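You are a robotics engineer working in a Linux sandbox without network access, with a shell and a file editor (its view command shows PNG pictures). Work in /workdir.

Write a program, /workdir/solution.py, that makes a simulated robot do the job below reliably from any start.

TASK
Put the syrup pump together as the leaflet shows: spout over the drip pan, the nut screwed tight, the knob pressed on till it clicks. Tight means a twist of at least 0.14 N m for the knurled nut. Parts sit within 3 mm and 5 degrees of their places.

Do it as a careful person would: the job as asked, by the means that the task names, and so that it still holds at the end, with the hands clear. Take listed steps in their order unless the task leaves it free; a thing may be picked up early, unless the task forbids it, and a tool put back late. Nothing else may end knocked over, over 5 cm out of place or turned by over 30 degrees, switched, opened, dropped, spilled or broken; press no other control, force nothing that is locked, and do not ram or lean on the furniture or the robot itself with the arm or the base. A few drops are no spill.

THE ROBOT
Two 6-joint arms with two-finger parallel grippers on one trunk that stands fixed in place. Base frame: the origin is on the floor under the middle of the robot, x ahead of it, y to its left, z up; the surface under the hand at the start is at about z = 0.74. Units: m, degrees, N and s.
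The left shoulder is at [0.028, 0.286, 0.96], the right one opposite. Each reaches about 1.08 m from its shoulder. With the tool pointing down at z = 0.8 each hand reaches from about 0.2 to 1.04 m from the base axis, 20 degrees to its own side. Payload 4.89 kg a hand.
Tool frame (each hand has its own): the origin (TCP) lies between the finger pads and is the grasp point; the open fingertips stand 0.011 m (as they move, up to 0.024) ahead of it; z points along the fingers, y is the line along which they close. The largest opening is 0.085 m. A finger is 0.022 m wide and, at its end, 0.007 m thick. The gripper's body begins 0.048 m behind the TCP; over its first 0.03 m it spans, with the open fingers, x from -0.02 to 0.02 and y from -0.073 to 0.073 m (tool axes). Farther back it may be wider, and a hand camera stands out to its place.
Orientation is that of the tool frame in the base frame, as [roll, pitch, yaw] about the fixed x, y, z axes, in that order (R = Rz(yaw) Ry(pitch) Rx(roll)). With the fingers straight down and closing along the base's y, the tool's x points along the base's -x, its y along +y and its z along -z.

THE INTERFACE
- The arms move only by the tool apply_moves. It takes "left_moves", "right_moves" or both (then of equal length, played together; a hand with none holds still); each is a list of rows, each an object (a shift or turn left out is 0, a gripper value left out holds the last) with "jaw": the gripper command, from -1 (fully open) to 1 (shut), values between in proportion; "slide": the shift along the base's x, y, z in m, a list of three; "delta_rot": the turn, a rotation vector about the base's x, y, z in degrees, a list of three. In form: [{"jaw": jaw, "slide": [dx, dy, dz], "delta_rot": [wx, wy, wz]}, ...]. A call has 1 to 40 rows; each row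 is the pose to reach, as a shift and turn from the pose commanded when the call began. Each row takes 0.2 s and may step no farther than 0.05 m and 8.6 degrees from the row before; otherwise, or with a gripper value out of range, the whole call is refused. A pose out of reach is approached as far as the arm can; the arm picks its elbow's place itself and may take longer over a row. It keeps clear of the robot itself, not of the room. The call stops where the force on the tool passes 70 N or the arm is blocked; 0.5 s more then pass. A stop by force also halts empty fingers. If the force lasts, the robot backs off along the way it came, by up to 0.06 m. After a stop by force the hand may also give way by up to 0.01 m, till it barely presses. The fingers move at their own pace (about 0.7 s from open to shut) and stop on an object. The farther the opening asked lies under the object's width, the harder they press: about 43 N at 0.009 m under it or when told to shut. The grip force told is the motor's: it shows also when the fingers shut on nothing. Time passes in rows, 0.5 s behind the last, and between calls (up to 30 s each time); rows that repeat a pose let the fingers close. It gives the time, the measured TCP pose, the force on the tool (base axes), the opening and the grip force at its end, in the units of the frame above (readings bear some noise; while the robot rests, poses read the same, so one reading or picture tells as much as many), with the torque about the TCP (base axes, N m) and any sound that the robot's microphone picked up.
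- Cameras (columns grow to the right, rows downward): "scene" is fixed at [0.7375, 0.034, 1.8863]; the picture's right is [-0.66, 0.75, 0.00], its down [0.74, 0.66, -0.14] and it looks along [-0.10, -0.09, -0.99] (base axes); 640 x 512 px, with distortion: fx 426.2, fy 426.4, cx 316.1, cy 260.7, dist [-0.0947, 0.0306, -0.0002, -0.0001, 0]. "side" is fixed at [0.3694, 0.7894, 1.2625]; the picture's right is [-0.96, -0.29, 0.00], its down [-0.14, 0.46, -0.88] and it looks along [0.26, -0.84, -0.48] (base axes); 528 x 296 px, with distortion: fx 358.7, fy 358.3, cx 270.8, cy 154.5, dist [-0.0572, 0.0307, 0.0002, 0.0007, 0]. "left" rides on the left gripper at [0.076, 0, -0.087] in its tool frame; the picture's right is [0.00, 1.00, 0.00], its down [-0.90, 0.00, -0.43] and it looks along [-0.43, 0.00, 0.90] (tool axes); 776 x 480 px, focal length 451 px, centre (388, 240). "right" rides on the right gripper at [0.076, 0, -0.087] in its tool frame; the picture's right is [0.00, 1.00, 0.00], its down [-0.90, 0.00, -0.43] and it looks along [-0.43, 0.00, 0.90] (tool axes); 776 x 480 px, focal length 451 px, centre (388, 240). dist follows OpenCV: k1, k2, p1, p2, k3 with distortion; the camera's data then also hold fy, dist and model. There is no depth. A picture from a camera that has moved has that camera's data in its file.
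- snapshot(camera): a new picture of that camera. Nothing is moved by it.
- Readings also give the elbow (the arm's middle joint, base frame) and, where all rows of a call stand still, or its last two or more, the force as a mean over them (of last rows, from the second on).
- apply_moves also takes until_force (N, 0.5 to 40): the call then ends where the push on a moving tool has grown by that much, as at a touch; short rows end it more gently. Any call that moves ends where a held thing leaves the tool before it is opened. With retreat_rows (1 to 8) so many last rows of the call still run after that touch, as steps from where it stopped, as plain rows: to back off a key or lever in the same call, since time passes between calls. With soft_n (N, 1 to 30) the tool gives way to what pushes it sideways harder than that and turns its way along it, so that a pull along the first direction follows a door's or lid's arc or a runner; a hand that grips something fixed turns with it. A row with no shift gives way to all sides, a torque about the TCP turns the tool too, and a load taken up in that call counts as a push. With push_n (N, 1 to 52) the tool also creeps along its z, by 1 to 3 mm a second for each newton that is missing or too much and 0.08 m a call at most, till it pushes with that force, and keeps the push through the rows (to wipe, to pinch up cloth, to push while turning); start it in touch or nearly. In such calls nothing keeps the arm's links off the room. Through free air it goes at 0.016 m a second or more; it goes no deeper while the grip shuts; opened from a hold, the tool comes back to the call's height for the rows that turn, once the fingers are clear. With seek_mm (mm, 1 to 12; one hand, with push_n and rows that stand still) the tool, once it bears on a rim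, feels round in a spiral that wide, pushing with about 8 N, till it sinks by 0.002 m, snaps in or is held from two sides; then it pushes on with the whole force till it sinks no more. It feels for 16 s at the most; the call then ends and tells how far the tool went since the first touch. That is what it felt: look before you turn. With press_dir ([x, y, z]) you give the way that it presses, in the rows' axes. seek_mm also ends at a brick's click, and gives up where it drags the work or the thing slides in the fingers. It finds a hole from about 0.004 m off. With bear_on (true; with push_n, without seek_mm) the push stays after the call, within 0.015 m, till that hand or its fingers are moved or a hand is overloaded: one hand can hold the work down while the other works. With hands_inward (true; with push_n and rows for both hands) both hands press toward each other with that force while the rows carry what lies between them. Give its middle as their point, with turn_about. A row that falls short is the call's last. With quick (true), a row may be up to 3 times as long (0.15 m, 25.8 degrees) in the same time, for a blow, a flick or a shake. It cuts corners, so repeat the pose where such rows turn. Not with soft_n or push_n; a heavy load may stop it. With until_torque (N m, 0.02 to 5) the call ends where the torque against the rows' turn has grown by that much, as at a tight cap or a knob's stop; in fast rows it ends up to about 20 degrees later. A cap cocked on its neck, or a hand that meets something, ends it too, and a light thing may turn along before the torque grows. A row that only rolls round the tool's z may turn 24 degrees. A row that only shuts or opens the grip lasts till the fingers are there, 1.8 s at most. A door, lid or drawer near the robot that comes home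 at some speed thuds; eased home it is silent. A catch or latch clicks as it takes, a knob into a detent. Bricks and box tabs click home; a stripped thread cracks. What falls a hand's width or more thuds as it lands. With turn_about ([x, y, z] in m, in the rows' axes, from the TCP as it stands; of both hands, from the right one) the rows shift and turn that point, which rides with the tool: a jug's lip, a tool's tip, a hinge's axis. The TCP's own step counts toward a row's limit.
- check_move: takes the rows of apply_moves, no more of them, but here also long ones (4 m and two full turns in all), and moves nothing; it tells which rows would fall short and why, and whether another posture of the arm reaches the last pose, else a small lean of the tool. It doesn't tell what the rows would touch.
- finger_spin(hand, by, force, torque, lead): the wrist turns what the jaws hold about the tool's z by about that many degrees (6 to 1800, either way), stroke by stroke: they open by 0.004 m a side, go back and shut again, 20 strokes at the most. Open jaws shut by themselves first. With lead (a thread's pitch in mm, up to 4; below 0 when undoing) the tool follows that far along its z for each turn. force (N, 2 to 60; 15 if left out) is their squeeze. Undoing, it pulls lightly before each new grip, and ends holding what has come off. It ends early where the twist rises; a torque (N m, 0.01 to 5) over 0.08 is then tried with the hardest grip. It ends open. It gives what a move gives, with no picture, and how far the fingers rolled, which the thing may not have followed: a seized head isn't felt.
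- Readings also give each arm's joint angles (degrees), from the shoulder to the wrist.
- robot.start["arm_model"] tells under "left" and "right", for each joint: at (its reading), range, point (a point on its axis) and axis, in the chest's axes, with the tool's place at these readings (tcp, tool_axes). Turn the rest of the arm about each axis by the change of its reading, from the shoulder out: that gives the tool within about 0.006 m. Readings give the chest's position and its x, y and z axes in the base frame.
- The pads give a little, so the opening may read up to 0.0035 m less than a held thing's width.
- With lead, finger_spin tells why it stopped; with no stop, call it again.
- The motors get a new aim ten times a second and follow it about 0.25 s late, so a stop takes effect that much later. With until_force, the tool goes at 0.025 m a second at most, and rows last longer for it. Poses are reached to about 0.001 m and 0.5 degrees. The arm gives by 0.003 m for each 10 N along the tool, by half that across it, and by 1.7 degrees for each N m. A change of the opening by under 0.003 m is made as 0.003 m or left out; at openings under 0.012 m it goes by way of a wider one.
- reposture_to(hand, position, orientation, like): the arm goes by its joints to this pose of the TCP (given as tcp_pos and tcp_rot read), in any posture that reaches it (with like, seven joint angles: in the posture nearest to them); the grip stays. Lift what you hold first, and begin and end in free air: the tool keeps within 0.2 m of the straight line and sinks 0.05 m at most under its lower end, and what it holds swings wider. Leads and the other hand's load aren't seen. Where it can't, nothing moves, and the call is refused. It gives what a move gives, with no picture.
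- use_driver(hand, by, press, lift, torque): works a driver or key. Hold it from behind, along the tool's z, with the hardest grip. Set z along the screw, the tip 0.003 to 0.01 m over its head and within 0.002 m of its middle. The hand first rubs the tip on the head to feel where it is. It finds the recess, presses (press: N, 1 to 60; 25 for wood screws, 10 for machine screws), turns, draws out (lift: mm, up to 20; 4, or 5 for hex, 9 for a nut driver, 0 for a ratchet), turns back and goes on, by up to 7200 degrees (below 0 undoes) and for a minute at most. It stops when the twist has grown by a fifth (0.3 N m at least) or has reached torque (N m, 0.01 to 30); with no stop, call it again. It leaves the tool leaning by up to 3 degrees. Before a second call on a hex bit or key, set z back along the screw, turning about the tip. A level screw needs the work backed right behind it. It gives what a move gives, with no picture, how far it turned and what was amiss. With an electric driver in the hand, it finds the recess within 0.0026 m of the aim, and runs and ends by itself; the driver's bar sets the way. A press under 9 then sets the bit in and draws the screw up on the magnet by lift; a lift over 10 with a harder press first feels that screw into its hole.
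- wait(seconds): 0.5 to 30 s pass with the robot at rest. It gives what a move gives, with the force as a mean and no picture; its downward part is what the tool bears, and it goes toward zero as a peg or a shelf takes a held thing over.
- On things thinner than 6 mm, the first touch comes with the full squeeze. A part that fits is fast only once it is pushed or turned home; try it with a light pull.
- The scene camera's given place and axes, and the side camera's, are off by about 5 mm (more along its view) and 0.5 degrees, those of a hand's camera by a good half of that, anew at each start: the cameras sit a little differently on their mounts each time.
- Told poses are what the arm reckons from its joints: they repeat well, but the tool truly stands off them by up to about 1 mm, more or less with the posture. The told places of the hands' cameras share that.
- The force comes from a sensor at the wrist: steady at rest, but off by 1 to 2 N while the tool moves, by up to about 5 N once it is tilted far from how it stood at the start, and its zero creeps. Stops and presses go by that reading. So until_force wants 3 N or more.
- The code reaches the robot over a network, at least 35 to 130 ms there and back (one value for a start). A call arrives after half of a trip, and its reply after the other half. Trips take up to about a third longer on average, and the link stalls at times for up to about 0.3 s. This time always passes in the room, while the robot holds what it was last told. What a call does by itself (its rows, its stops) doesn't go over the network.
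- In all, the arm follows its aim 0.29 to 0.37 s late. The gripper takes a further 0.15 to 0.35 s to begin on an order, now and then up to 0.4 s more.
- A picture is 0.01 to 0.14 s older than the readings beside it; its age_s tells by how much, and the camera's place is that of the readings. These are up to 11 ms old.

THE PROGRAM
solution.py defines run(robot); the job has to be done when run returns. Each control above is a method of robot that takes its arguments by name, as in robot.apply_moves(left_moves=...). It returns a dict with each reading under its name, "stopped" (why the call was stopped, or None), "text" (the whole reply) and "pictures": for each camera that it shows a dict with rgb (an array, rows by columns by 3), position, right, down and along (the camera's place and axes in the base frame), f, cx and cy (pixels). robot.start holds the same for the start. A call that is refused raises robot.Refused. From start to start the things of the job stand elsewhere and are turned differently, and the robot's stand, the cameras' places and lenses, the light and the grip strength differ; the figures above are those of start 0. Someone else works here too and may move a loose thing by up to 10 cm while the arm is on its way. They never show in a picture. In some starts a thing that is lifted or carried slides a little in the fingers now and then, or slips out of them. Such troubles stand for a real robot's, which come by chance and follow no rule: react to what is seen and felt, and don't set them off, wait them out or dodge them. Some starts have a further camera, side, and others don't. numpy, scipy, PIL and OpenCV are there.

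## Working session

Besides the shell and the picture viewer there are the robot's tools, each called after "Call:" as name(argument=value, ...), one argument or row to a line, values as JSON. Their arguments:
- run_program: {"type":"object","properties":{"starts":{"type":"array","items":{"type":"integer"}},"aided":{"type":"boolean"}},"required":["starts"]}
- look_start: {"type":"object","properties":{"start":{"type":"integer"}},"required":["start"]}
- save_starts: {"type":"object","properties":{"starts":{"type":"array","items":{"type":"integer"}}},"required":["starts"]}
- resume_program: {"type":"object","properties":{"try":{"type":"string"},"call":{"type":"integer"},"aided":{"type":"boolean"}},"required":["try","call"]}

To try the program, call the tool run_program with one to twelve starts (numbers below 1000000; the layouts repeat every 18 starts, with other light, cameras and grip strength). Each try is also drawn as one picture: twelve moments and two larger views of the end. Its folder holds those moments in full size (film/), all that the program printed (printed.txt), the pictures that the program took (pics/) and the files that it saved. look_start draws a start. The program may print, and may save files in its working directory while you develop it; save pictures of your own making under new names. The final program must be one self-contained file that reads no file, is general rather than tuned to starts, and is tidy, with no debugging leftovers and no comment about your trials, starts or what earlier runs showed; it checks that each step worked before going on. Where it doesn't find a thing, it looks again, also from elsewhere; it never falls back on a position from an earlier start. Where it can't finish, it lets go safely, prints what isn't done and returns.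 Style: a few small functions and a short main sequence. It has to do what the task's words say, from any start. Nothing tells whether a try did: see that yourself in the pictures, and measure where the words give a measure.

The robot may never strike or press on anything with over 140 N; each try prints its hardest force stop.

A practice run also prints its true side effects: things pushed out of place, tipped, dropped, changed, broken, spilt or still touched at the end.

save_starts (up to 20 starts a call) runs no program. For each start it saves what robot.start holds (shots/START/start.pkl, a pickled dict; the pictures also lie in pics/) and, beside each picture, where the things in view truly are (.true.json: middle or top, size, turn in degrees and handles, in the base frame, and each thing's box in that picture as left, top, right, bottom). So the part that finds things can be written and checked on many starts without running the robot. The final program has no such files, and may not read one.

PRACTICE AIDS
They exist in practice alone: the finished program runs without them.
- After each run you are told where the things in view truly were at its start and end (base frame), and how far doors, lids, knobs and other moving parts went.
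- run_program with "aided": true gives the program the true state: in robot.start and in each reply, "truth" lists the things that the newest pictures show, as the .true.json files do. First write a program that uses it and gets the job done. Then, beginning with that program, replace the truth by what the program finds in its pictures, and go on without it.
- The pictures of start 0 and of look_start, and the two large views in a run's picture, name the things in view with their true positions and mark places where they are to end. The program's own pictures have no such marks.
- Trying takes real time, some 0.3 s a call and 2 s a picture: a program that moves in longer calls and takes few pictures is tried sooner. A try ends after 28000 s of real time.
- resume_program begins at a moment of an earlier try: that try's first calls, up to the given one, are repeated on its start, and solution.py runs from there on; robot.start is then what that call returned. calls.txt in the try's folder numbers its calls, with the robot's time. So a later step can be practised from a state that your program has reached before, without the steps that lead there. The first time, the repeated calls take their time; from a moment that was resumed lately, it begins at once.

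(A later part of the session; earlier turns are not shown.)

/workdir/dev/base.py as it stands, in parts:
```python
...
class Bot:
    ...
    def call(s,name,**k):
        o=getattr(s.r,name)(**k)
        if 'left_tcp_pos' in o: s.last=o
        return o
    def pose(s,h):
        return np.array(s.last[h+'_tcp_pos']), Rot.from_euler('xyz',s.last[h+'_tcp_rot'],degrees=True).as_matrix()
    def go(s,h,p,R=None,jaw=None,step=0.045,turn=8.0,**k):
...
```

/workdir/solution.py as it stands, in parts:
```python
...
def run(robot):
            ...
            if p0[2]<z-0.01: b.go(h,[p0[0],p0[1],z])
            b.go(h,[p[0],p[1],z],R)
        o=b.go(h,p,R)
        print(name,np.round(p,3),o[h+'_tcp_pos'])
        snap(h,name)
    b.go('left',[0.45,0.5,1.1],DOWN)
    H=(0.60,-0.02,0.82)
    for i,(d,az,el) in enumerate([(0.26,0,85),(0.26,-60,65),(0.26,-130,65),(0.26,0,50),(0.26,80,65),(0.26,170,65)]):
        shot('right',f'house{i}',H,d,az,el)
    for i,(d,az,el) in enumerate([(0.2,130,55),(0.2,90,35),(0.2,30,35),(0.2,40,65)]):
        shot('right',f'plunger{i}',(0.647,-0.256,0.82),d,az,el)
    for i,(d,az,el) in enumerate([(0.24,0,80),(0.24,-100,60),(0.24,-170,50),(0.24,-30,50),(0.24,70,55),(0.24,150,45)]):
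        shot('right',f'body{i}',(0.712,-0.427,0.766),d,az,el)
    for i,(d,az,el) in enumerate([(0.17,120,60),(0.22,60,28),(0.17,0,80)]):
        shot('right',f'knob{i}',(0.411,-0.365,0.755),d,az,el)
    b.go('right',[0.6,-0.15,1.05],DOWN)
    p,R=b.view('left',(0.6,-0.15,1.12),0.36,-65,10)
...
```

Call:
run_program(
  starts=[0],
  aided=true,
)

```text
start 0: the program ran to its end; ended at 124 s after 94 calls; force stops 0; side effects: none; picture: runs/006_start0/film.png
truly, at the start (base frame, m): syrup jar middle [0.633, 0.136, 0.79], turned -14.0 degrees; pump body middle [0.712, -0.427, 0.766], turned -15.0 degrees; plunger middle [0.647, -0.256, 0.805], turned -69.0 degrees; knurled nut middle [0.515, 0.292, 0.749], turned 163.0 degrees; pump knob middle [0.411, -0.365, 0.754], turned -57.0 degrees; pump stand middle [0.63, -0.211, 0.79], turned -69.0 degrees
truly, at the end (base frame, m): syrup jar middle [0.633, 0.136, 0.79], turned -14.0 degrees; pump body middle [0.712, -0.427, 0.766], turned -15.0 degrees; plunger middle [0.647, -0.256, 0.805], turned -69.0 degrees; knurled nut middle [0.515, 0.292, 0.749], turned 163.0 degrees; pump knob middle [0.411, -0.365, 0.754], turned -57.0 degrees; pump stand middle [0.63, -0.211, 0.79], turned -69.0 degrees
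house0 [ 0.618 -0.02   0.971] [0.6171, -0.019, 0.9703]
house1 [0.583 0.01  0.968] [0.5833, 0.0098, 0.9683]
house2 [0.622 0.007 0.968] [0.6213, 0.0069, 0.9672]
house3 [ 0.528 -0.02   0.954] [0.5289, -0.0201, 0.954]
house4 [ 0.594 -0.054  0.968] [0.5938, -0.0544, 0.9681]
house5 [ 0.634 -0.026  0.968] [0.6343, -0.0262, 0.968]
plunger0 [ 0.663 -0.276  0.91 ] [0.663, -0.2755, 0.9098]
plunger1 [ 0.647 -0.311  0.896] [0.6474, -0.31, 0.897]
plunger2 [ 0.599 -0.283  0.896] [0.5996, -0.284, 0.8968]
plunger3 [ 0.64  -0.262  0.913] [0.6398, -0.2618, 0.9126]
body0 [ 0.72  -0.427  0.898] [0.7207, -0.4264, 0.8982]
body1 [ 0.719 -0.39   0.893] [0.7183, -0.3904, 0.8928]
body2 [ 0.77  -0.417  0.885] [0.7697, -0.4169, 0.8841]
body3 [ 0.661 -0.398  0.885] [0.6606, -0.3966, 0.8847]
body4 [ 0.695 -0.473  0.889] [0.696, -0.4726, 0.889]
body5 [ 0.772 -0.462  0.879] [0.7719, -0.4607, 0.879]
knob0 [ 0.412 -0.367  0.821] [0.413, -0.3669, 0.8226]
knob1 [ 0.37  -0.436  0.833] [0.371, -0.4355, 0.8334]
knob2 [ 0.431 -0.365  0.818] [0.4309, -0.3652, 0.8185]
```

```bash
cd /workdir; cp runs/006_start0/views.pkl dev/views1.pkl; cat > dev/util.py <<'EOF'
import pickle,cv2,numpy as np
def load(f):
    P=pickle.load(open(f,'rb'))
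    for p in (P.values() if isinstance(P,dict) else P):
        if p['rgb'].ndim!=3: p['rgb']=cv2.imdecode(p['rgb'],1)
    return P
def grid(ims,cols,f,scale=1):
    h=max(i.shape[0] for i in ims); w=max(i.shape[1] for i in ims)
    ims=[np.pad(i,((0,h-i.shape[0]),(0,w-i.shape[1]),(0,0))) for i in ims]
    while len(ims)%cols: ims.append(ims[0]*0)
    g=np.vstack([np.hstack(ims[i:i+cols]) for i in range(0,len(ims),cols)])
    if scale!=1: g=cv2.resize(g,None,fx=scale,fy=scale,interpolation=cv2.INTER_CUBIC if scale>1 else cv2.INTER_AREA)
    cv2.imwrite(f,g[:,:,::-1])
EOF
cd dev; python3 -c "
from util import *
P=load('views1.pkl')
g=lambda n:P[n]['rgb']
br=lambda a:((a/255.)**0.6*255).astype('uint8')
grid([br(g(n)[60:360,290:490]) for n in ['plunger0','plunger1','plunger2','plunger3']]+[cv2.resize(g(n)[165:315,338:438],None,fx=2,fy=2,interpolation=2) for n in ['knob0','knob1','knob2']]+[g('body5')[60:360,300:500]],4,'../pics/a.png',1.8)
grid([br(g(n)[::-1,::-1][20:440,180:600]) for n in ['grip_a0','grip_a1','grip_a2','grip_b0','grip_b1','grip_b2']],3,'../pics/b.png',1.1)
grid([br(g(n)[240:]) for n in ['knob2','self1','self2']],1,'../pics/c.png',1.6)
for n in ['self0','self1','self2']: print(P[n]['read']['right_gripper_width'])
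"
```

```text
0.0851
0.0429
0.0128
```

View /workdir/pics/a.png

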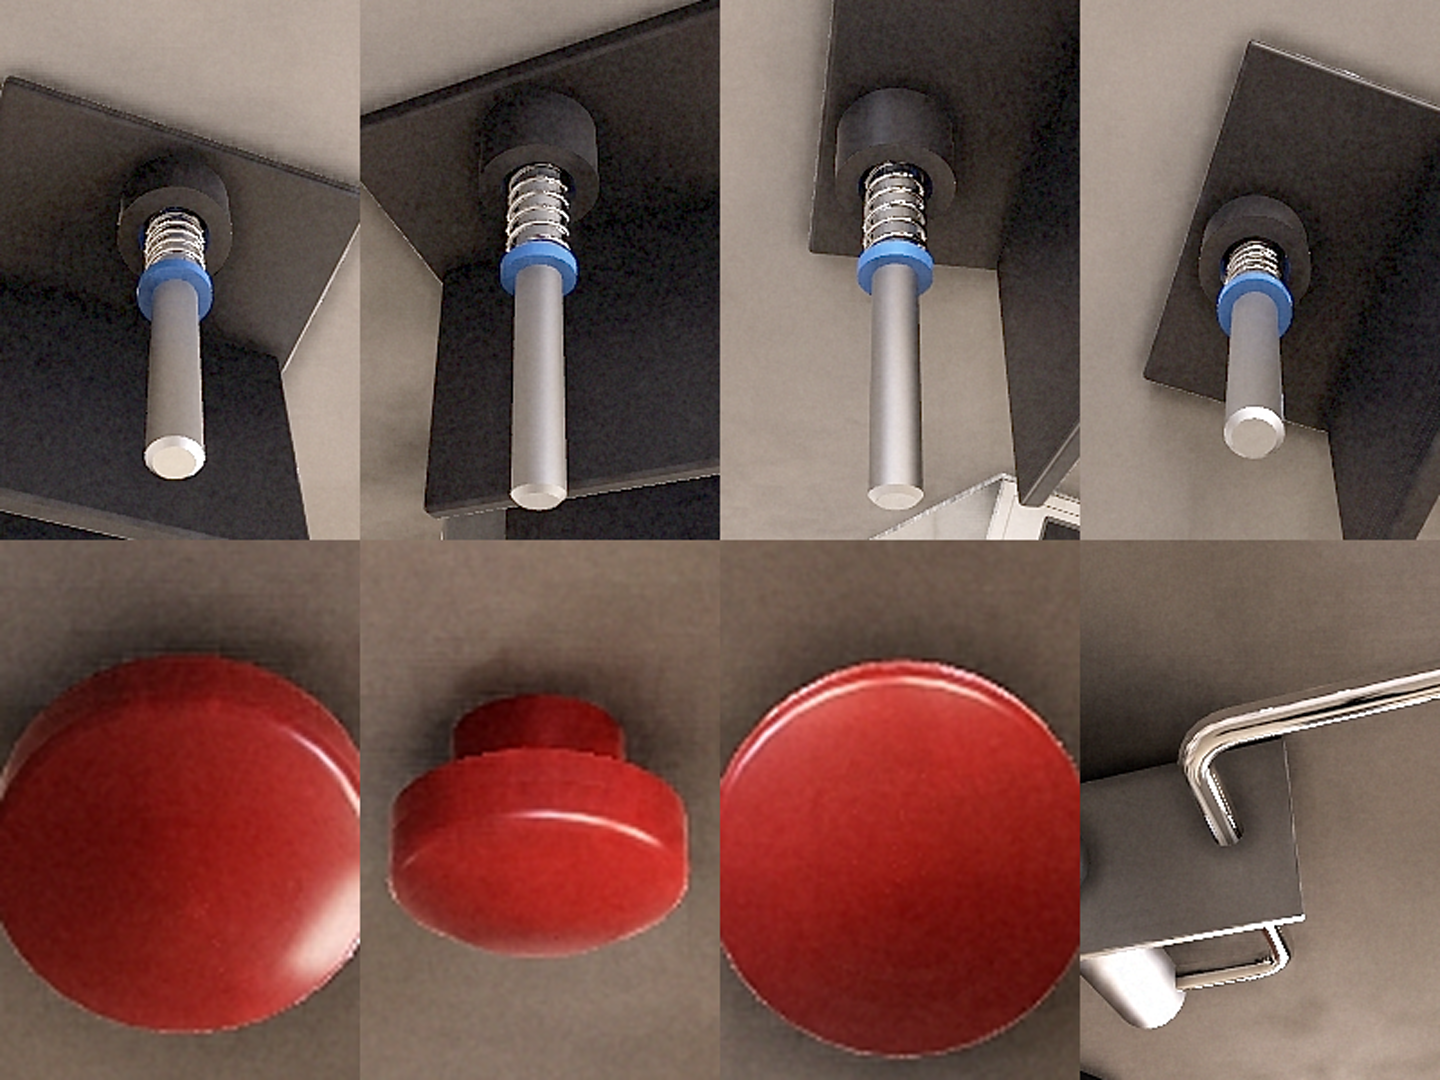

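View /workdir/pics/b.png

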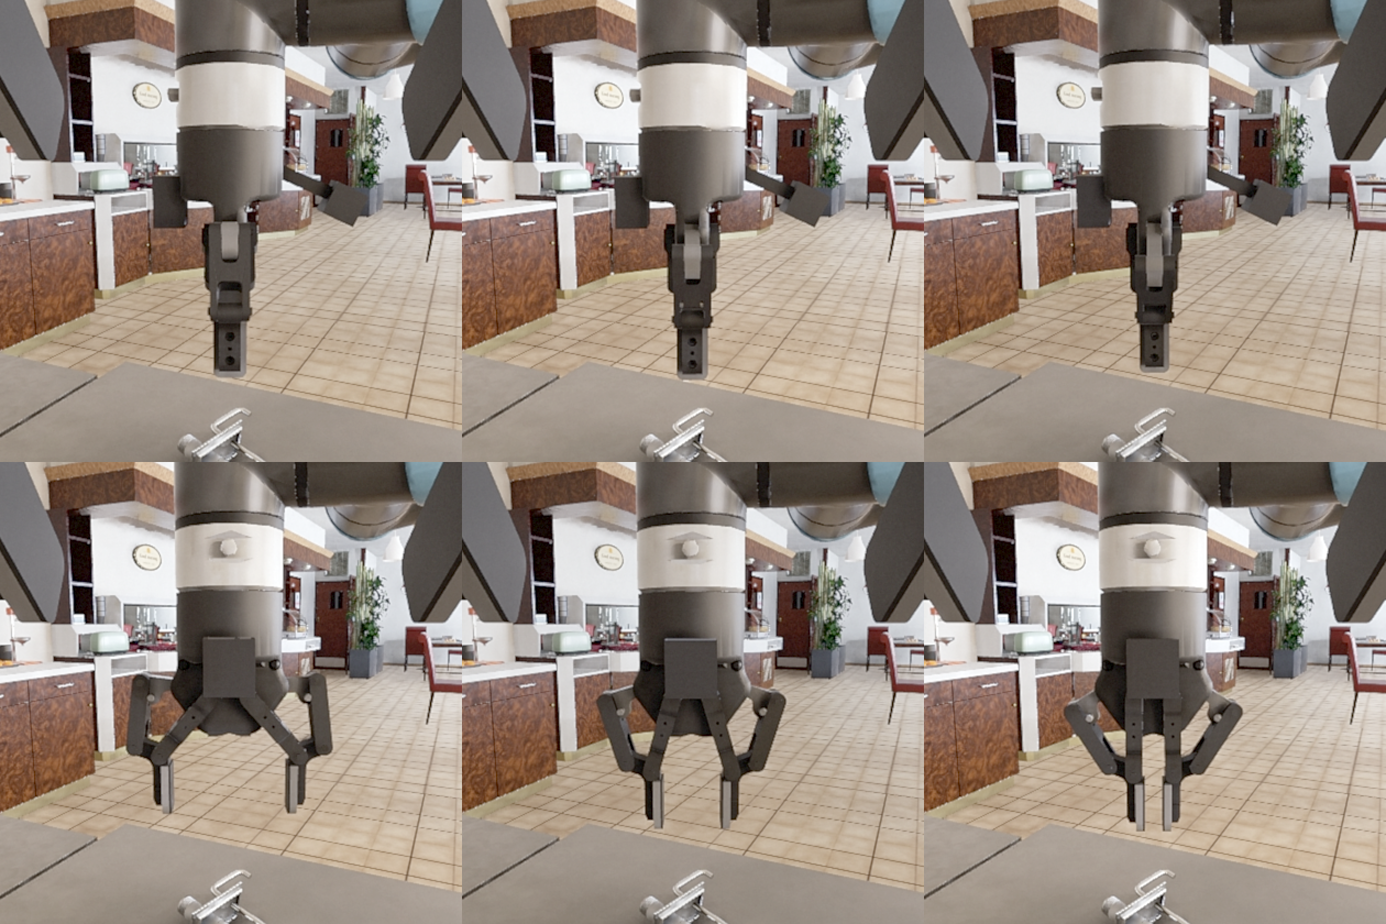

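View /workdir/pics/c.png

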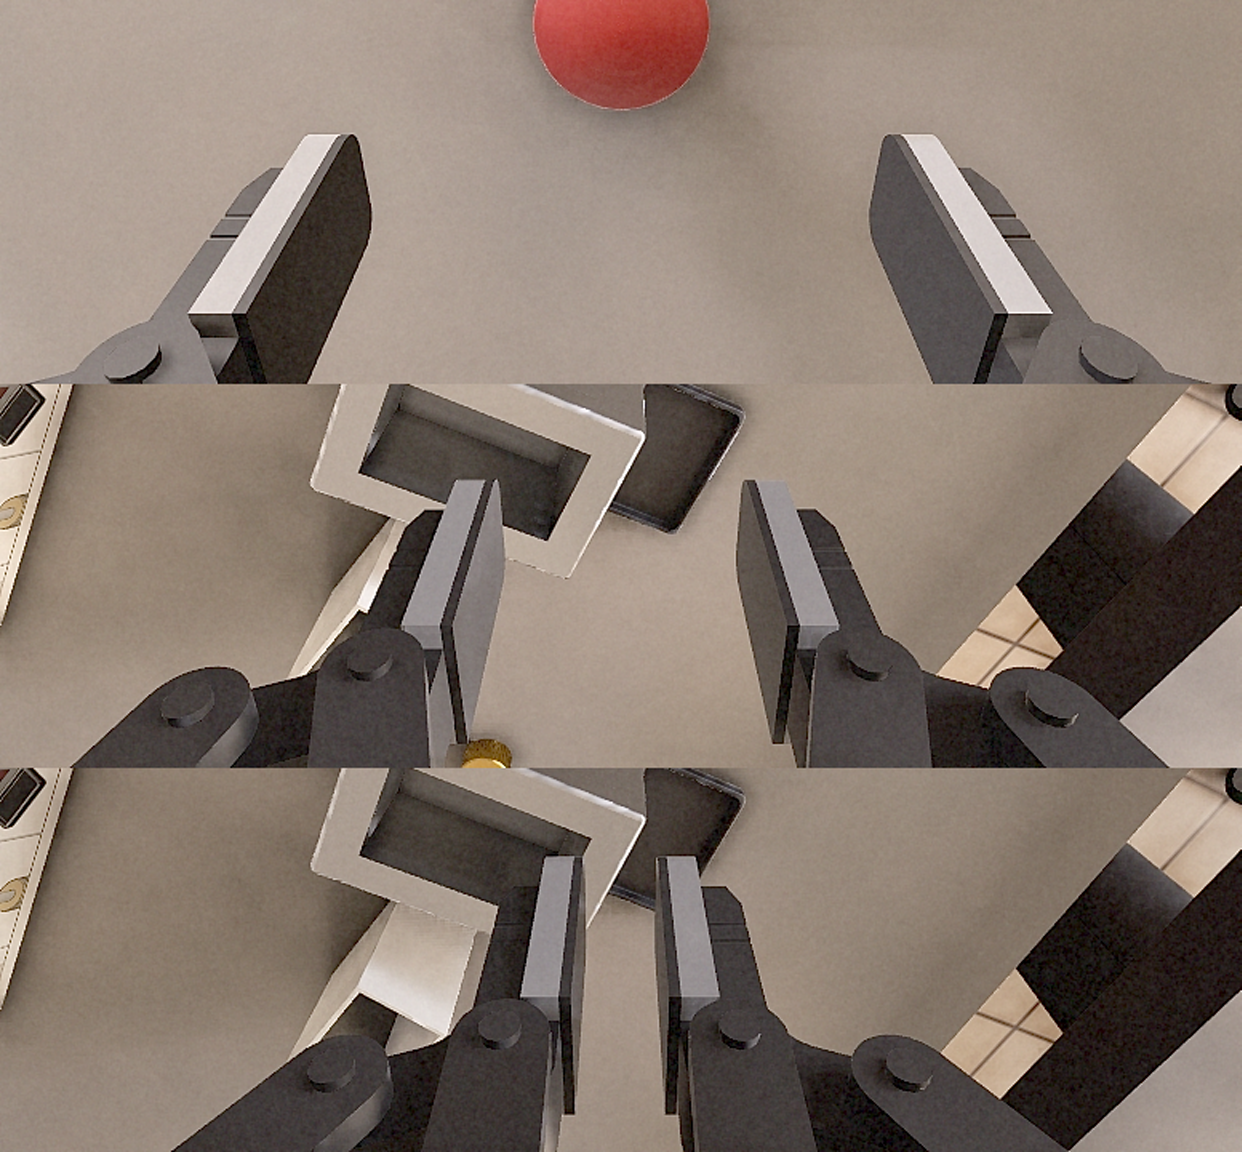

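```bash
cd /workdir/dev; cat > geo.py <<'EOF'
import numpy as np, cv2
from numpy.linalg import inv, norm
from scipy.spatial.transform import Rotation
MM=0.001
X,Y,Z=np.eye(3)
def frame(at=(0,0,0),turn=(0,0,0)):
    T=np.eye(4); T[:3,:3]=Rotation.from_rotvec(turn,degrees=True).as_matrix(); T[:3,3]=at
    return T
def put(T,p): return p@T[:3,:3].T+T[:3,3]
def unit(v): return v/(norm(v,axis=-1,keepdims=True)+1e-12)
def turn_of(T): return Rotation.from_matrix(T[:3,:3]).as_rotvec(degrees=True)
def box(x,y,z,bore=None):
    lo,hi=np.array([(-s/2,s/2) if np.isscalar(s) else s for s in (x,y,z)]).T*MM
    return frame((lo+hi)/2),abs(hi-lo)/2,False,bore
def rod(a,b,d,bore=None):
    a,b=[np.array((0,0,e) if np.isscalar(e) else e)*MM for e in (a,b)]
    turn=Rotation.align_vectors([b-a],[Z])[0].as_rotvec(degrees=True)
    return frame((a+b)/2,turn),np.array([d*MM,d*MM,norm(b-a)])/2,True,bore
def line(a,b,r=0,step=2.5):
    a,b=[np.array((0,0,e) if np.isscalar(e) else e,float) for e in (a,b)]
    n=int(norm(b-a)/step+1.037)
    s=(np.arange(n)[:,None]+.5)/n
    return np.c_[(a+s*(b-a))*MM,np.tile([*unit(b-a),r*MM],(n,1))]
def sides(a,b,d): return np.vstack([line(a,b,d/2),line(a,b,-d/2)])
def ring(z,d,y=0,step=2):
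    n=int(np.pi*d/step); t=np.arange(n)*2*np.pi/n; c,s=np.cos(t),np.sin(t)
    return np.c_[c*d/2*MM,(y+s*d/2)*MM,t*0+z*MM,-s,c,t*0,t*0]
def corners(x,y,z):
    (x0,x1),(y0,y1)=[(-s/2,s/2) if np.isscalar(s) else s for s in (x,y)]
    return [(x0,y0,z),(x1,y0,z),(x1,y1,z),(x0,y1,z)]
def rect(x,y,z):
    c=corners(x,y,z); return np.vstack([line(c[i-1],c[i]) for i in range(4)])
def posts(x,y,z0,z1): return np.vstack([line(a,b) for a,b in zip(corners(x,y,z0),corners(x,y,z1))])
class Shape:
    def __init__(s,solids,edges=None):
        s.edges=np.vstack(edges) if edges else None
        s.back=inv([x[0] for x in solids]); s.half=np.array([x[1] for x in solids])[:,None]
        s.round=np.array([x[2] for x in solids])[:,None]
        s.bore=np.array([x[3] or (0,0,0) for x in solids],float)[:,None]*MM*[.5,.5,1]
    def local(s,p): return p@s.back[:,:3,:3].transpose(0,2,1)+s.back[:,None,:3,3]
    def span(s,o,d,half):
        t=np.sort([(-half-o)/d,(half-o)/d],axis=0)
        a,b=(d[...,:2]**2).sum(-1),(o*d)[...,:2].sum(-1)
        q=np.sqrt(np.maximum(b*b-a*((o[...,:2]**2).sum(-1)-half[...,0]**2),0))
        q=np.where(s.round,q,np.inf)
        return np.maximum(t[0].max(-1),(-b-q)/a),np.minimum(t[1].min(-1),(-b+q)/a)
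    def hides(s,p,eye,grow=-2e-4):
        o=s.local(p); d=s.local(eye[None])-o+1e-12
        t0,t1=s.span(o,d,s.half+grow); t0=np.maximum(t0,0); t1=np.minimum(t1,1)
        h0,h1=s.span(o-s.half*Z,d,s.bore-grow)
        return ((t1>t0)&((t0<h0)|(t1>h1))).any(0)
    def outline(s,eye):
        p,d,r=s.edges[:,:3],s.edges[:,3:6],s.edges[:,6:]
        n=np.cross(d,eye-p); k=abs(r)/(norm(n,axis=1,keepdims=True)+1e-9); k=np.minimum(k,1); n=unit(n)
        return p+r*n*np.sqrt(1-k*k)+abs(r)*k*np.cross(n,d),d
class View:
    def __init__(s,pic):
        s.pic=pic; s.rgb=pic['rgb']
        s.pose=np.eye(4); s.pose[:3]=np.transpose([pic[k] for k in('right','down','along','position')])
        s.f=np.array([pic['f'],pic.get('fy',pic['f'])]); s.c=np.array([pic['cx'],pic['cy']])-0.5
        s.k=pic.get('dist',(0,0))[:2]
        s.tone=cv2.GaussianBlur(np.log(s.rgb.astype(np.float32)+40),(0,0),0.7)
    def pixels(s,p):
        q=put(inv(s.pose),p); u=q[...,:2]/np.maximum(q[...,2:],1e-3); r=np.minimum((u*u).sum(-1,keepdims=True),2)
        return u*(1+s.k[0]*r+s.k[1]*r*r)*s.f+s.c
    def point(s,uv,z):
        u=v=(np.asarray(uv)-s.c)/s.f
        for _ in range(8):
            r=u@u; u=v/(1+s.k[0]*r+s.k[1]*r*r)
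        d=s.pose[:3,:3]@[*u,1]
        return s.pose[:3,3]+d*(z-s.pose[2,3])/d[2]
    def match(s,uv,n,reach):
        k=np.arange(-int(2*reach)-2,int(2*reach)+3)*1.0
        t=n[:,::-1]*[1,-1]
        g=(uv[:,None]+n[:,None]*k[:,None])
        prof=sum(cv2.remap(s.tone,(g+j*t[:,None]).astype(np.float32),None,cv2.INTER_LINEAR,borderMode=cv2.BORDER_REPLICATE) for j in(-1.5,0,1.5))/3
        e=norm(prof[:,2:]-prof[:,:-2],axis=2)
        a,b,c=e[:,:-2],e[:,1:-1],e[:,2:]
        off=k[2:-2]+np.clip(.5*(a-c)/np.minimum(a-2*b+c,-1e-6),-.5,.5)
        w=((b>=a)&(b>=c))*b*b/(b*b+0.1**2)*np.exp(-.5*(off/reach)**2)
        i=w.argmax(1); r=np.arange(len(uv))
        return off[r,i],w[r,i]
EOF
cat > ba.py <<'EOF'
from geo import *
from util import *
def finger_mask(w=85.1):
    adv=np.sqrt(57.15**2-(w/2-5.4)**2)-43.4; h=w/2
    S=[]
    for s in(1,-1):
        S+=[box(22,(s*h,s*(h+14)),(adv-27,adv+11)),box(39,(s*(h-2),s*(h+30)),(adv-60,adv-27))]
    return Shape(S)
FM=finger_mask()
def tool_of(p):
    r=p['read'];h=p['hand']
    T=np.eye(4);T[:3,:3]=Rotation.from_euler('xyz',r[h+'_tcp_rot'],degrees=True).as_matrix();T[:3,3]=r[h+'_tcp_pos'];return T
def solve(par,free,terms,reaches,prior={},show=None):
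    """terms: list of (view, func(par)->(shape,pose,campose,f), hidefunc)"""
    def vec(): return np.concatenate([np.atleast_1d(par[k]) for k in free]).astype(float)
    def setv(x):
        i=0
        for k in free:
            n=np.size(par[k]); par[k]=x[i:i+n].copy() if n>1 else float(x[i]); i+=n
    def proj(v,fn):
        sh,T,C,f=fn(par); v.pose=C; v.f=np.array([f,f]); v.c=np.array([387.5,239.5])+par.get('dc',0)
        eye=put(inv(T),C[:3,3]); p,d=sh.outline(eye)
        return sh,T,eye,p,d,v.pixels(put(T,p))
    x0=vec(); pw=np.concatenate([np.ones(np.size(par[k]))/np.array(prior.get(k,30.)) for k in free])
    for reach in reaches:
        M=[]
        for v,fn,hide in terms:
            sh,T,eye,p,d,uv=proj(v,fn)
            t=v.pixels(put(T,p+d*1e-4))-uv; n=unit(t)[:,::-1]*[1,-1]
            ok=~sh.hides(p,eye)&(uv>3).all(1)&(uv<[772,476]).all(1)
            if hide: ok&=~hide(put(T,p),v.pose[:3,3])
            off,w=v.match(uv[ok],n[ok],reach)
            M.append((ok,n[ok],uv[ok]+n[ok]*off[:,None],w/(1+(off/reach*2)**2),uv[ok],off))
        def res():
            return np.concatenate([((proj(v,fn)[-1][ok]-m)*n).sum(1)*np.sqrt(w) for (v,fn,_),(ok,n,m,w,_,_) in zip(terms,M)])
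        x=vec(); r=res(); J=[]
        for i in range(len(x)):
            y=x.copy(); y[i]+=1e-4; setv(y); J.append((res()-r)/1e-4)
        J=np.array(J).T
        H=J.T@J+np.diag(pw**2)
        dx=np.linalg.solve(H+np.eye(len(x))*0.05,-J.T@r-pw**2*(x-x0))
        setv(x+dx)
    print('rms',np.sqrt((r**2).sum()/sum(m[3].sum() for m in M)),'support',[round(float(m[3].mean()),2) for m in M])
    sd=np.sqrt(np.diag(inv(H))); i=0
    for k in free:
        n=np.size(par[k]); print(' ',k,np.round(par[k],2),'+-',np.round(sd[i:i+n],2)); i+=n
    if show:
        ims=[]
        for (v,_,_),(ok,n,m,w,uv,off) in zip(terms,M):
            lo=np.maximum(uv.min(0)-10,0).astype(int); hi=(uv.max(0)+10).astype(int); s=500/max(hi-lo)
            im=cv2.resize(v.rgb[lo[1]:hi[1],lo[0]:hi[0]],None,fx=s,fy=s,interpolation=2)
            for u,ww in zip(uv,w): cv2.circle(im,tuple(np.round(((u-lo+.5)*s-.5)*16).astype(int)),16,(0,255,0) if ww>.3 else (255,0,255),-1,cv2.LINE_AA,4)
            ims.append(im)
        grid(ims,3,show)
def F(v): return frame(np.array(v[:3])*MM,v[3:])
EOF
cat > fit1.py <<'EOF'
from ba import *
P=load('views1.pkl')
V={k:View(p) for k,p in P.items()}
for v in V.values(): v.told=v.pose.copy(); v.tool=tool_of(v.pic)
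for k in ['house0','house2','house5','body3','self0','grip_a0']:
    M=inv(V[k].tool)@V[k].told; print(k,np.round(M[:3,3]*1000,2),np.round(M[:3,2],4),np.round(M[:3,0],4))
par=dict(mount=np.zeros(6),f=450.9,dc=np.zeros(2),hp=np.array([621,-20,0.]),hz=80,hx=58,hy=102,ox=100,oy=145)
def term(k,fn):
    v=V[k]; Ti=inv(v.tool)
    return v,(lambda q:(*fn(q),v.told@F(q['mount']),q['f'])),(lambda p,e:FM.hides(put(Ti,p),put(Ti,e),0.003))
def house(q):
    sh=Shape([box(q['ox'],q['oy'],(0,q['hz']),(q['hx'],q['hy'],75))],[rect(q['hx'],q['hy'],q['hz'])])
    return sh,frame([q['hp'][0]*MM,q['hp'][1]*MM,0.74],[0,0,90+q['hp'][2]])
T=[term(f'house{i}',house) for i in range(6)]
solve(par,['mount','hp','hz','hx','hy'],T,[8,8,5,5,3,2,1.5,1,1],prior=dict(mount=[3,3,3,.3,.3,.3]),show='../pics/a.png')
solve(par,['mount','hp','hz','hx','hy','f'],T,[1.5,1,1],prior=dict(mount=[3,3,3,.3,.3,.3]))
EOF
python3 fit1.py
```

```text
house0 [ 75.66   0.12 -87.04] [-4.316e-01  6.000e-04  9.020e-01] [ 6.e-04  1.e+00 -4.e-04]
house2 [ 75.68   0.52 -86.75] [-4.300e-01  7.000e-04  9.029e-01] [-1.e-04  1.e+00 -9.e-04]
house5 [ 75.37   0.3  -86.89] [-4.288e-01 -9.000e-04  9.033e-01] [0.001  1.     0.0014]
body3 [ 75.54   0.5  -86.91] [-0.4308  0.0013  0.9024] [-2.000e-04  9.999e-01 -1.500e-03]
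self0 [ 75.71   0.25 -86.86] [-4.315e-01 -7.000e-04  9.021e-01] [-3.000e-04  9.999e-01  7.000e-04]
grip_a0 [ 75.52   0.17 -86.42] [-4.309e-01 -2.000e-04  9.023e-01] [-8.e-04  1.e+00 -2.e-04]
rms 0.13262310461639712 support [0.82, 0.95, 0.91, 0.94, 0.91, 0.94]
  mount [-0.12 -3.16  0.82  0.15 -0.08  0.09] +- [0.68 0.49 2.87 0.11 0.15 0.26]
  hp [ 6.2021e+02 -1.9980e+01 -4.0000e-02] +- [0.23 0.1  0.28]
  hz 89.99 +- [0.24]
  hx 57.37 +- [0.65]
  hy 101.31 +- [1.14]
rms 0.1310664775961636 support [0.83, 0.94, 0.91, 0.94, 0.91, 0.94]
  mount [ 0.07 -3.21  1.45  0.13 -0.12  0.17] +- [0.68 0.55 2.87 0.13 0.15 0.26]
  hp [ 6.201e+02 -2.001e+01 -1.400e-01] +- [0.3  0.1  0.28]
  hz 89.91 +- [0.28]
  hx 57.07 +- [0.85]
  hy 100.78 +- [1.5]
  f 452.29 +- [5.14]
```

```bash
cd /workdir/dev; cat > fit2.py <<'EOF'
exec(open('fit1.py').read().split('solve(')[0])
par.update(mount=np.array([-0.12,-3.16,0.82,.15,-.08,.09]),hp=np.array([620.2,-20,0]),hz=90,hx=57.5,hy=101.5)
c,s=np.cos(np.radians(-13)),np.sin(np.radians(-13))
zb=np.array([c*.982,s*.982,.191]); yb=np.array([s,-c,0]); B0=np.eye(4); B0[:3,:3]=Rotation.from_matrix(np.c_[np.cross(yb,zb),yb,zb]).as_matrix()
B0[:3,3]=np.array([.712,-.427,.766])-B0[:3,:3]@[0,.03,-.0185]
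par.update(bp=np.zeros(6),px=60,py=106,pt=2,by=-20,bd=26,b0=-85,b1=48,ry=34,td=8,sy=109,sz=42,s0=20,lz=-76,lx=48,ly=92,ld=6,bore=20)
def body(q):
    g=type('Q',(),q)
    path=[((0,g.by+13,g.lz),(0,g.ry-10,g.lz)),((0,g.ry,g.lz+10),(0,g.ry,g.sz-10)),((0,g.ry+10,g.sz),(0,g.sy-10,g.sz)),((0,g.sy,g.sz-10),(0,g.sy,g.s0))]
    sh=Shape([box(g.px,g.py,(0,g.pt)),box(g.lx,g.ly,(-g.ld,0)),rod((0,g.by,g.b0),(0,g.by,g.b1),g.bd,(g.bore,g.bore,60))]+[rod(a,b,g.td) for a,b in path],
      [rect(g.px,g.py,0),rect(g.px,g.py,g.pt),sides((0,g.by,g.b0),(0,g.by,g.b1-13),g.bd),ring(g.b0,g.bd,g.by),ring(g.b1,g.bd,g.by),ring(g.b1,g.bore,g.by)]+[sides(a,b,g.td) for a,b in path])
    return sh,B0@F(q['bp'])
TB=[term(f'body{i}',body) for i in range(6)]
solve(par,['bp'],TB,[10,10,8,8,5,5,4])
dims=['px','py','pt','by','bd','b0','b1','ry','td','sy','sz','s0','lz','bore']
solve(par,['bp']+dims,TB,[6,6,5,5,4,3,3,2,2,1.5,1,1],prior={k:3 for k in dims},show='../pics/a.png')
par.update(fx=11,f0=44.3,f1=49.5,fz=11,fb=-26.5,fi=42.55)
def pads(q):
    g=type('Q',(),q); E=[];S=[]
    for s in(1,-1):
        E+=[line((g.fx,s*g.f0,g.fb+1),(g.fx,s*g.f0,g.fz-4),step=1),line((g.fx,s*g.f1,g.fb+1),(g.fx,s*g.f1,g.fz-4),step=1),line((g.fx,s*(g.f0+.5),g.fb),(g.fx,s*(g.f1-.5),g.fb),step=.5),line((g.fx,s*(g.f0+.5),g.fz),(g.fx,s*(g.f1-.5),g.fz),step=.5),line((-g.fx,s*g.fi,-20),(-g.fx,s*g.fi,6),step=1)]
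    return Shape([box(1,1,1)],E)
TP=[(V[k],(lambda q,k=k:(pads(q),V[k].told@inv(MOUNT),V[k].told@F(q['mount']),q['f'])),None) for k in ['knob2']]
MOUNT=np.eye(4); MOUNT[:3,:3]=np.array([[0,1,0],[-.9023,0,-.4311],[-.4311,0,.9023]]).T; MOUNT[:3,3]=[.0756,0,-.0868]
solve(par,['f0','f1','fz','fb','fi'],TP,[8,8,5,3,2,1,1],show='../pics/b.png')
solve(par,['mount','hp','hz','hx','hy','bp']+dims,T+TB,[1.5,1,1,1],prior=dict(mount=[3,3,3,.3,.3,.3]))
solve(par,['f0','f1','fz','fb','fi','fx'],TP,[3,2,1,1])
pickle.dump((par,B0),open('par.pkl','wb'))
Tb=B0@F(par['bp']); print(np.round(Tb,4))
EOF
python3 fit2.py
```

```text
house0 [ 75.66   0.12 -87.04] [-4.316e-01  6.000e-04  9.020e-01] [ 6.e-04  1.e+00 -4.e-04]
house2 [ 75.68   0.52 -86.75] [-4.300e-01  7.000e-04  9.029e-01] [-1.e-04  1.e+00 -9.e-04]
house5 [ 75.37   0.3  -86.89] [-4.288e-01 -9.000e-04  9.033e-01] [0.001  1.     0.0014]
body3 [ 75.54   0.5  -86.91] [-0.4308  0.0013  0.9024] [-2.000e-04  9.999e-01 -1.500e-03]
self0 [ 75.71   0.25 -86.86] [-4.315e-01 -7.000e-04  9.021e-01] [-3.000e-04  9.999e-01  7.000e-04]
grip_a0 [ 75.52   0.17 -86.42] [-4.309e-01 -2.000e-04  9.023e-01] [-8.e-04  1.e+00 -2.e-04]
rms 1.1488554604359025 support [0.65, 0.63, 0.63, 0.63, 0.71, 0.57]
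  bp [-0.37 -0.97  1.49 -1.62  0.14 -0.65] +- [0.03 0.02 0.02 0.02 0.03 0.04]
rms 0.34421963920288234 support [0.64, 0.67, 0.46, 0.43, 0.47, 0.42]
  bp [ 0.26 -0.83  1.15 -1.74  0.16 -1.11] +- [0.04 0.06 0.04 0.03 0.05 0.06]
  px 58.41 +- [0.14]
  py 103.27 +- [0.12]
  pt 2.99 +- [0.05]
  by -19.89 +- [0.07]
  bd 26.76 +- [0.06]
  b0 -84.36 +- [0.09]
  b1 44.68 +- [0.07]
  ry 34.07 +- [0.08]
  td 6.37 +- [0.05]
  sy 107.57 +- [0.13]
  sz 42.16 +- [0.07]
  s0 20.0 +- [3.]
  lz -75.67 +- [0.1]
  bore 22.11 +- [0.2]
rms 0.3945592777679038 support [0.34]
  f0 44.43 +- [0.06]
  f1 49.39 +- [0.05]
  fz 7.83 +- [0.12]
  fb -26.1 +- [0.06]
  fi 42.89 +- [0.14]
rms 0.28574182178043983 support [0.83, 0.94, 0.9, 0.92, 0.92, 0.93, 0.64, 0.68, 0.47, 0.46, 0.48, 0.41]
  mount [-0.25 -3.4   1.05  0.11 -0.06  0.02] +- [0.3  0.2  2.68 0.05 0.07 0.12]
  hp [ 6.202e+02 -1.995e+01  3.000e-02] +- [0.21 0.06 0.14]
  hz 89.8 +- [0.18]
  hx 57.37 +- [0.6]
  hy 101.31 +- [1.05]
  bp [ 0.13 -0.86  1.06 -1.67  0.2  -1.05] +- [0.11 0.35 0.23 0.14 0.05 0.07]
  px 58.27 +- [0.68]
  py 103.25 +- [1.16]
  pt 2.99 +- [0.06]
  by -19.86 +- [0.24]
  bd 26.75 +- [0.31]
  b0 -84.35 +- [0.95]
  b1 44.64 +- [0.51]
  ry 34.11 +- [0.39]
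  td 6.38 +- [0.09]
  sy 107.55 +- [1.21]
  sz 42.17 +- [0.48]
  s0 20.0 +- [30.]
  lz -75.64 +- [0.85]
  bore 21.97 +- [0.33]
rms 0.09299036265324916 support [0.58]
  f0 45.34 +- [7.79]
  f1 50.43 +- [8.68]
  fz 9.95 +- [16.31]
  fb -24.64 +- [10.33]
  fi 42.33 +- [5.67]
  fx 9.71 +- [11.84]
[[-0.1849 -0.2561  0.9488  0.7376]
 [ 0.0616 -0.9666 -0.2489 -0.4012]
 [ 0.9808  0.0124  0.1945  0.7699]
 [ 0.      0.      0.      1.    ]]
```

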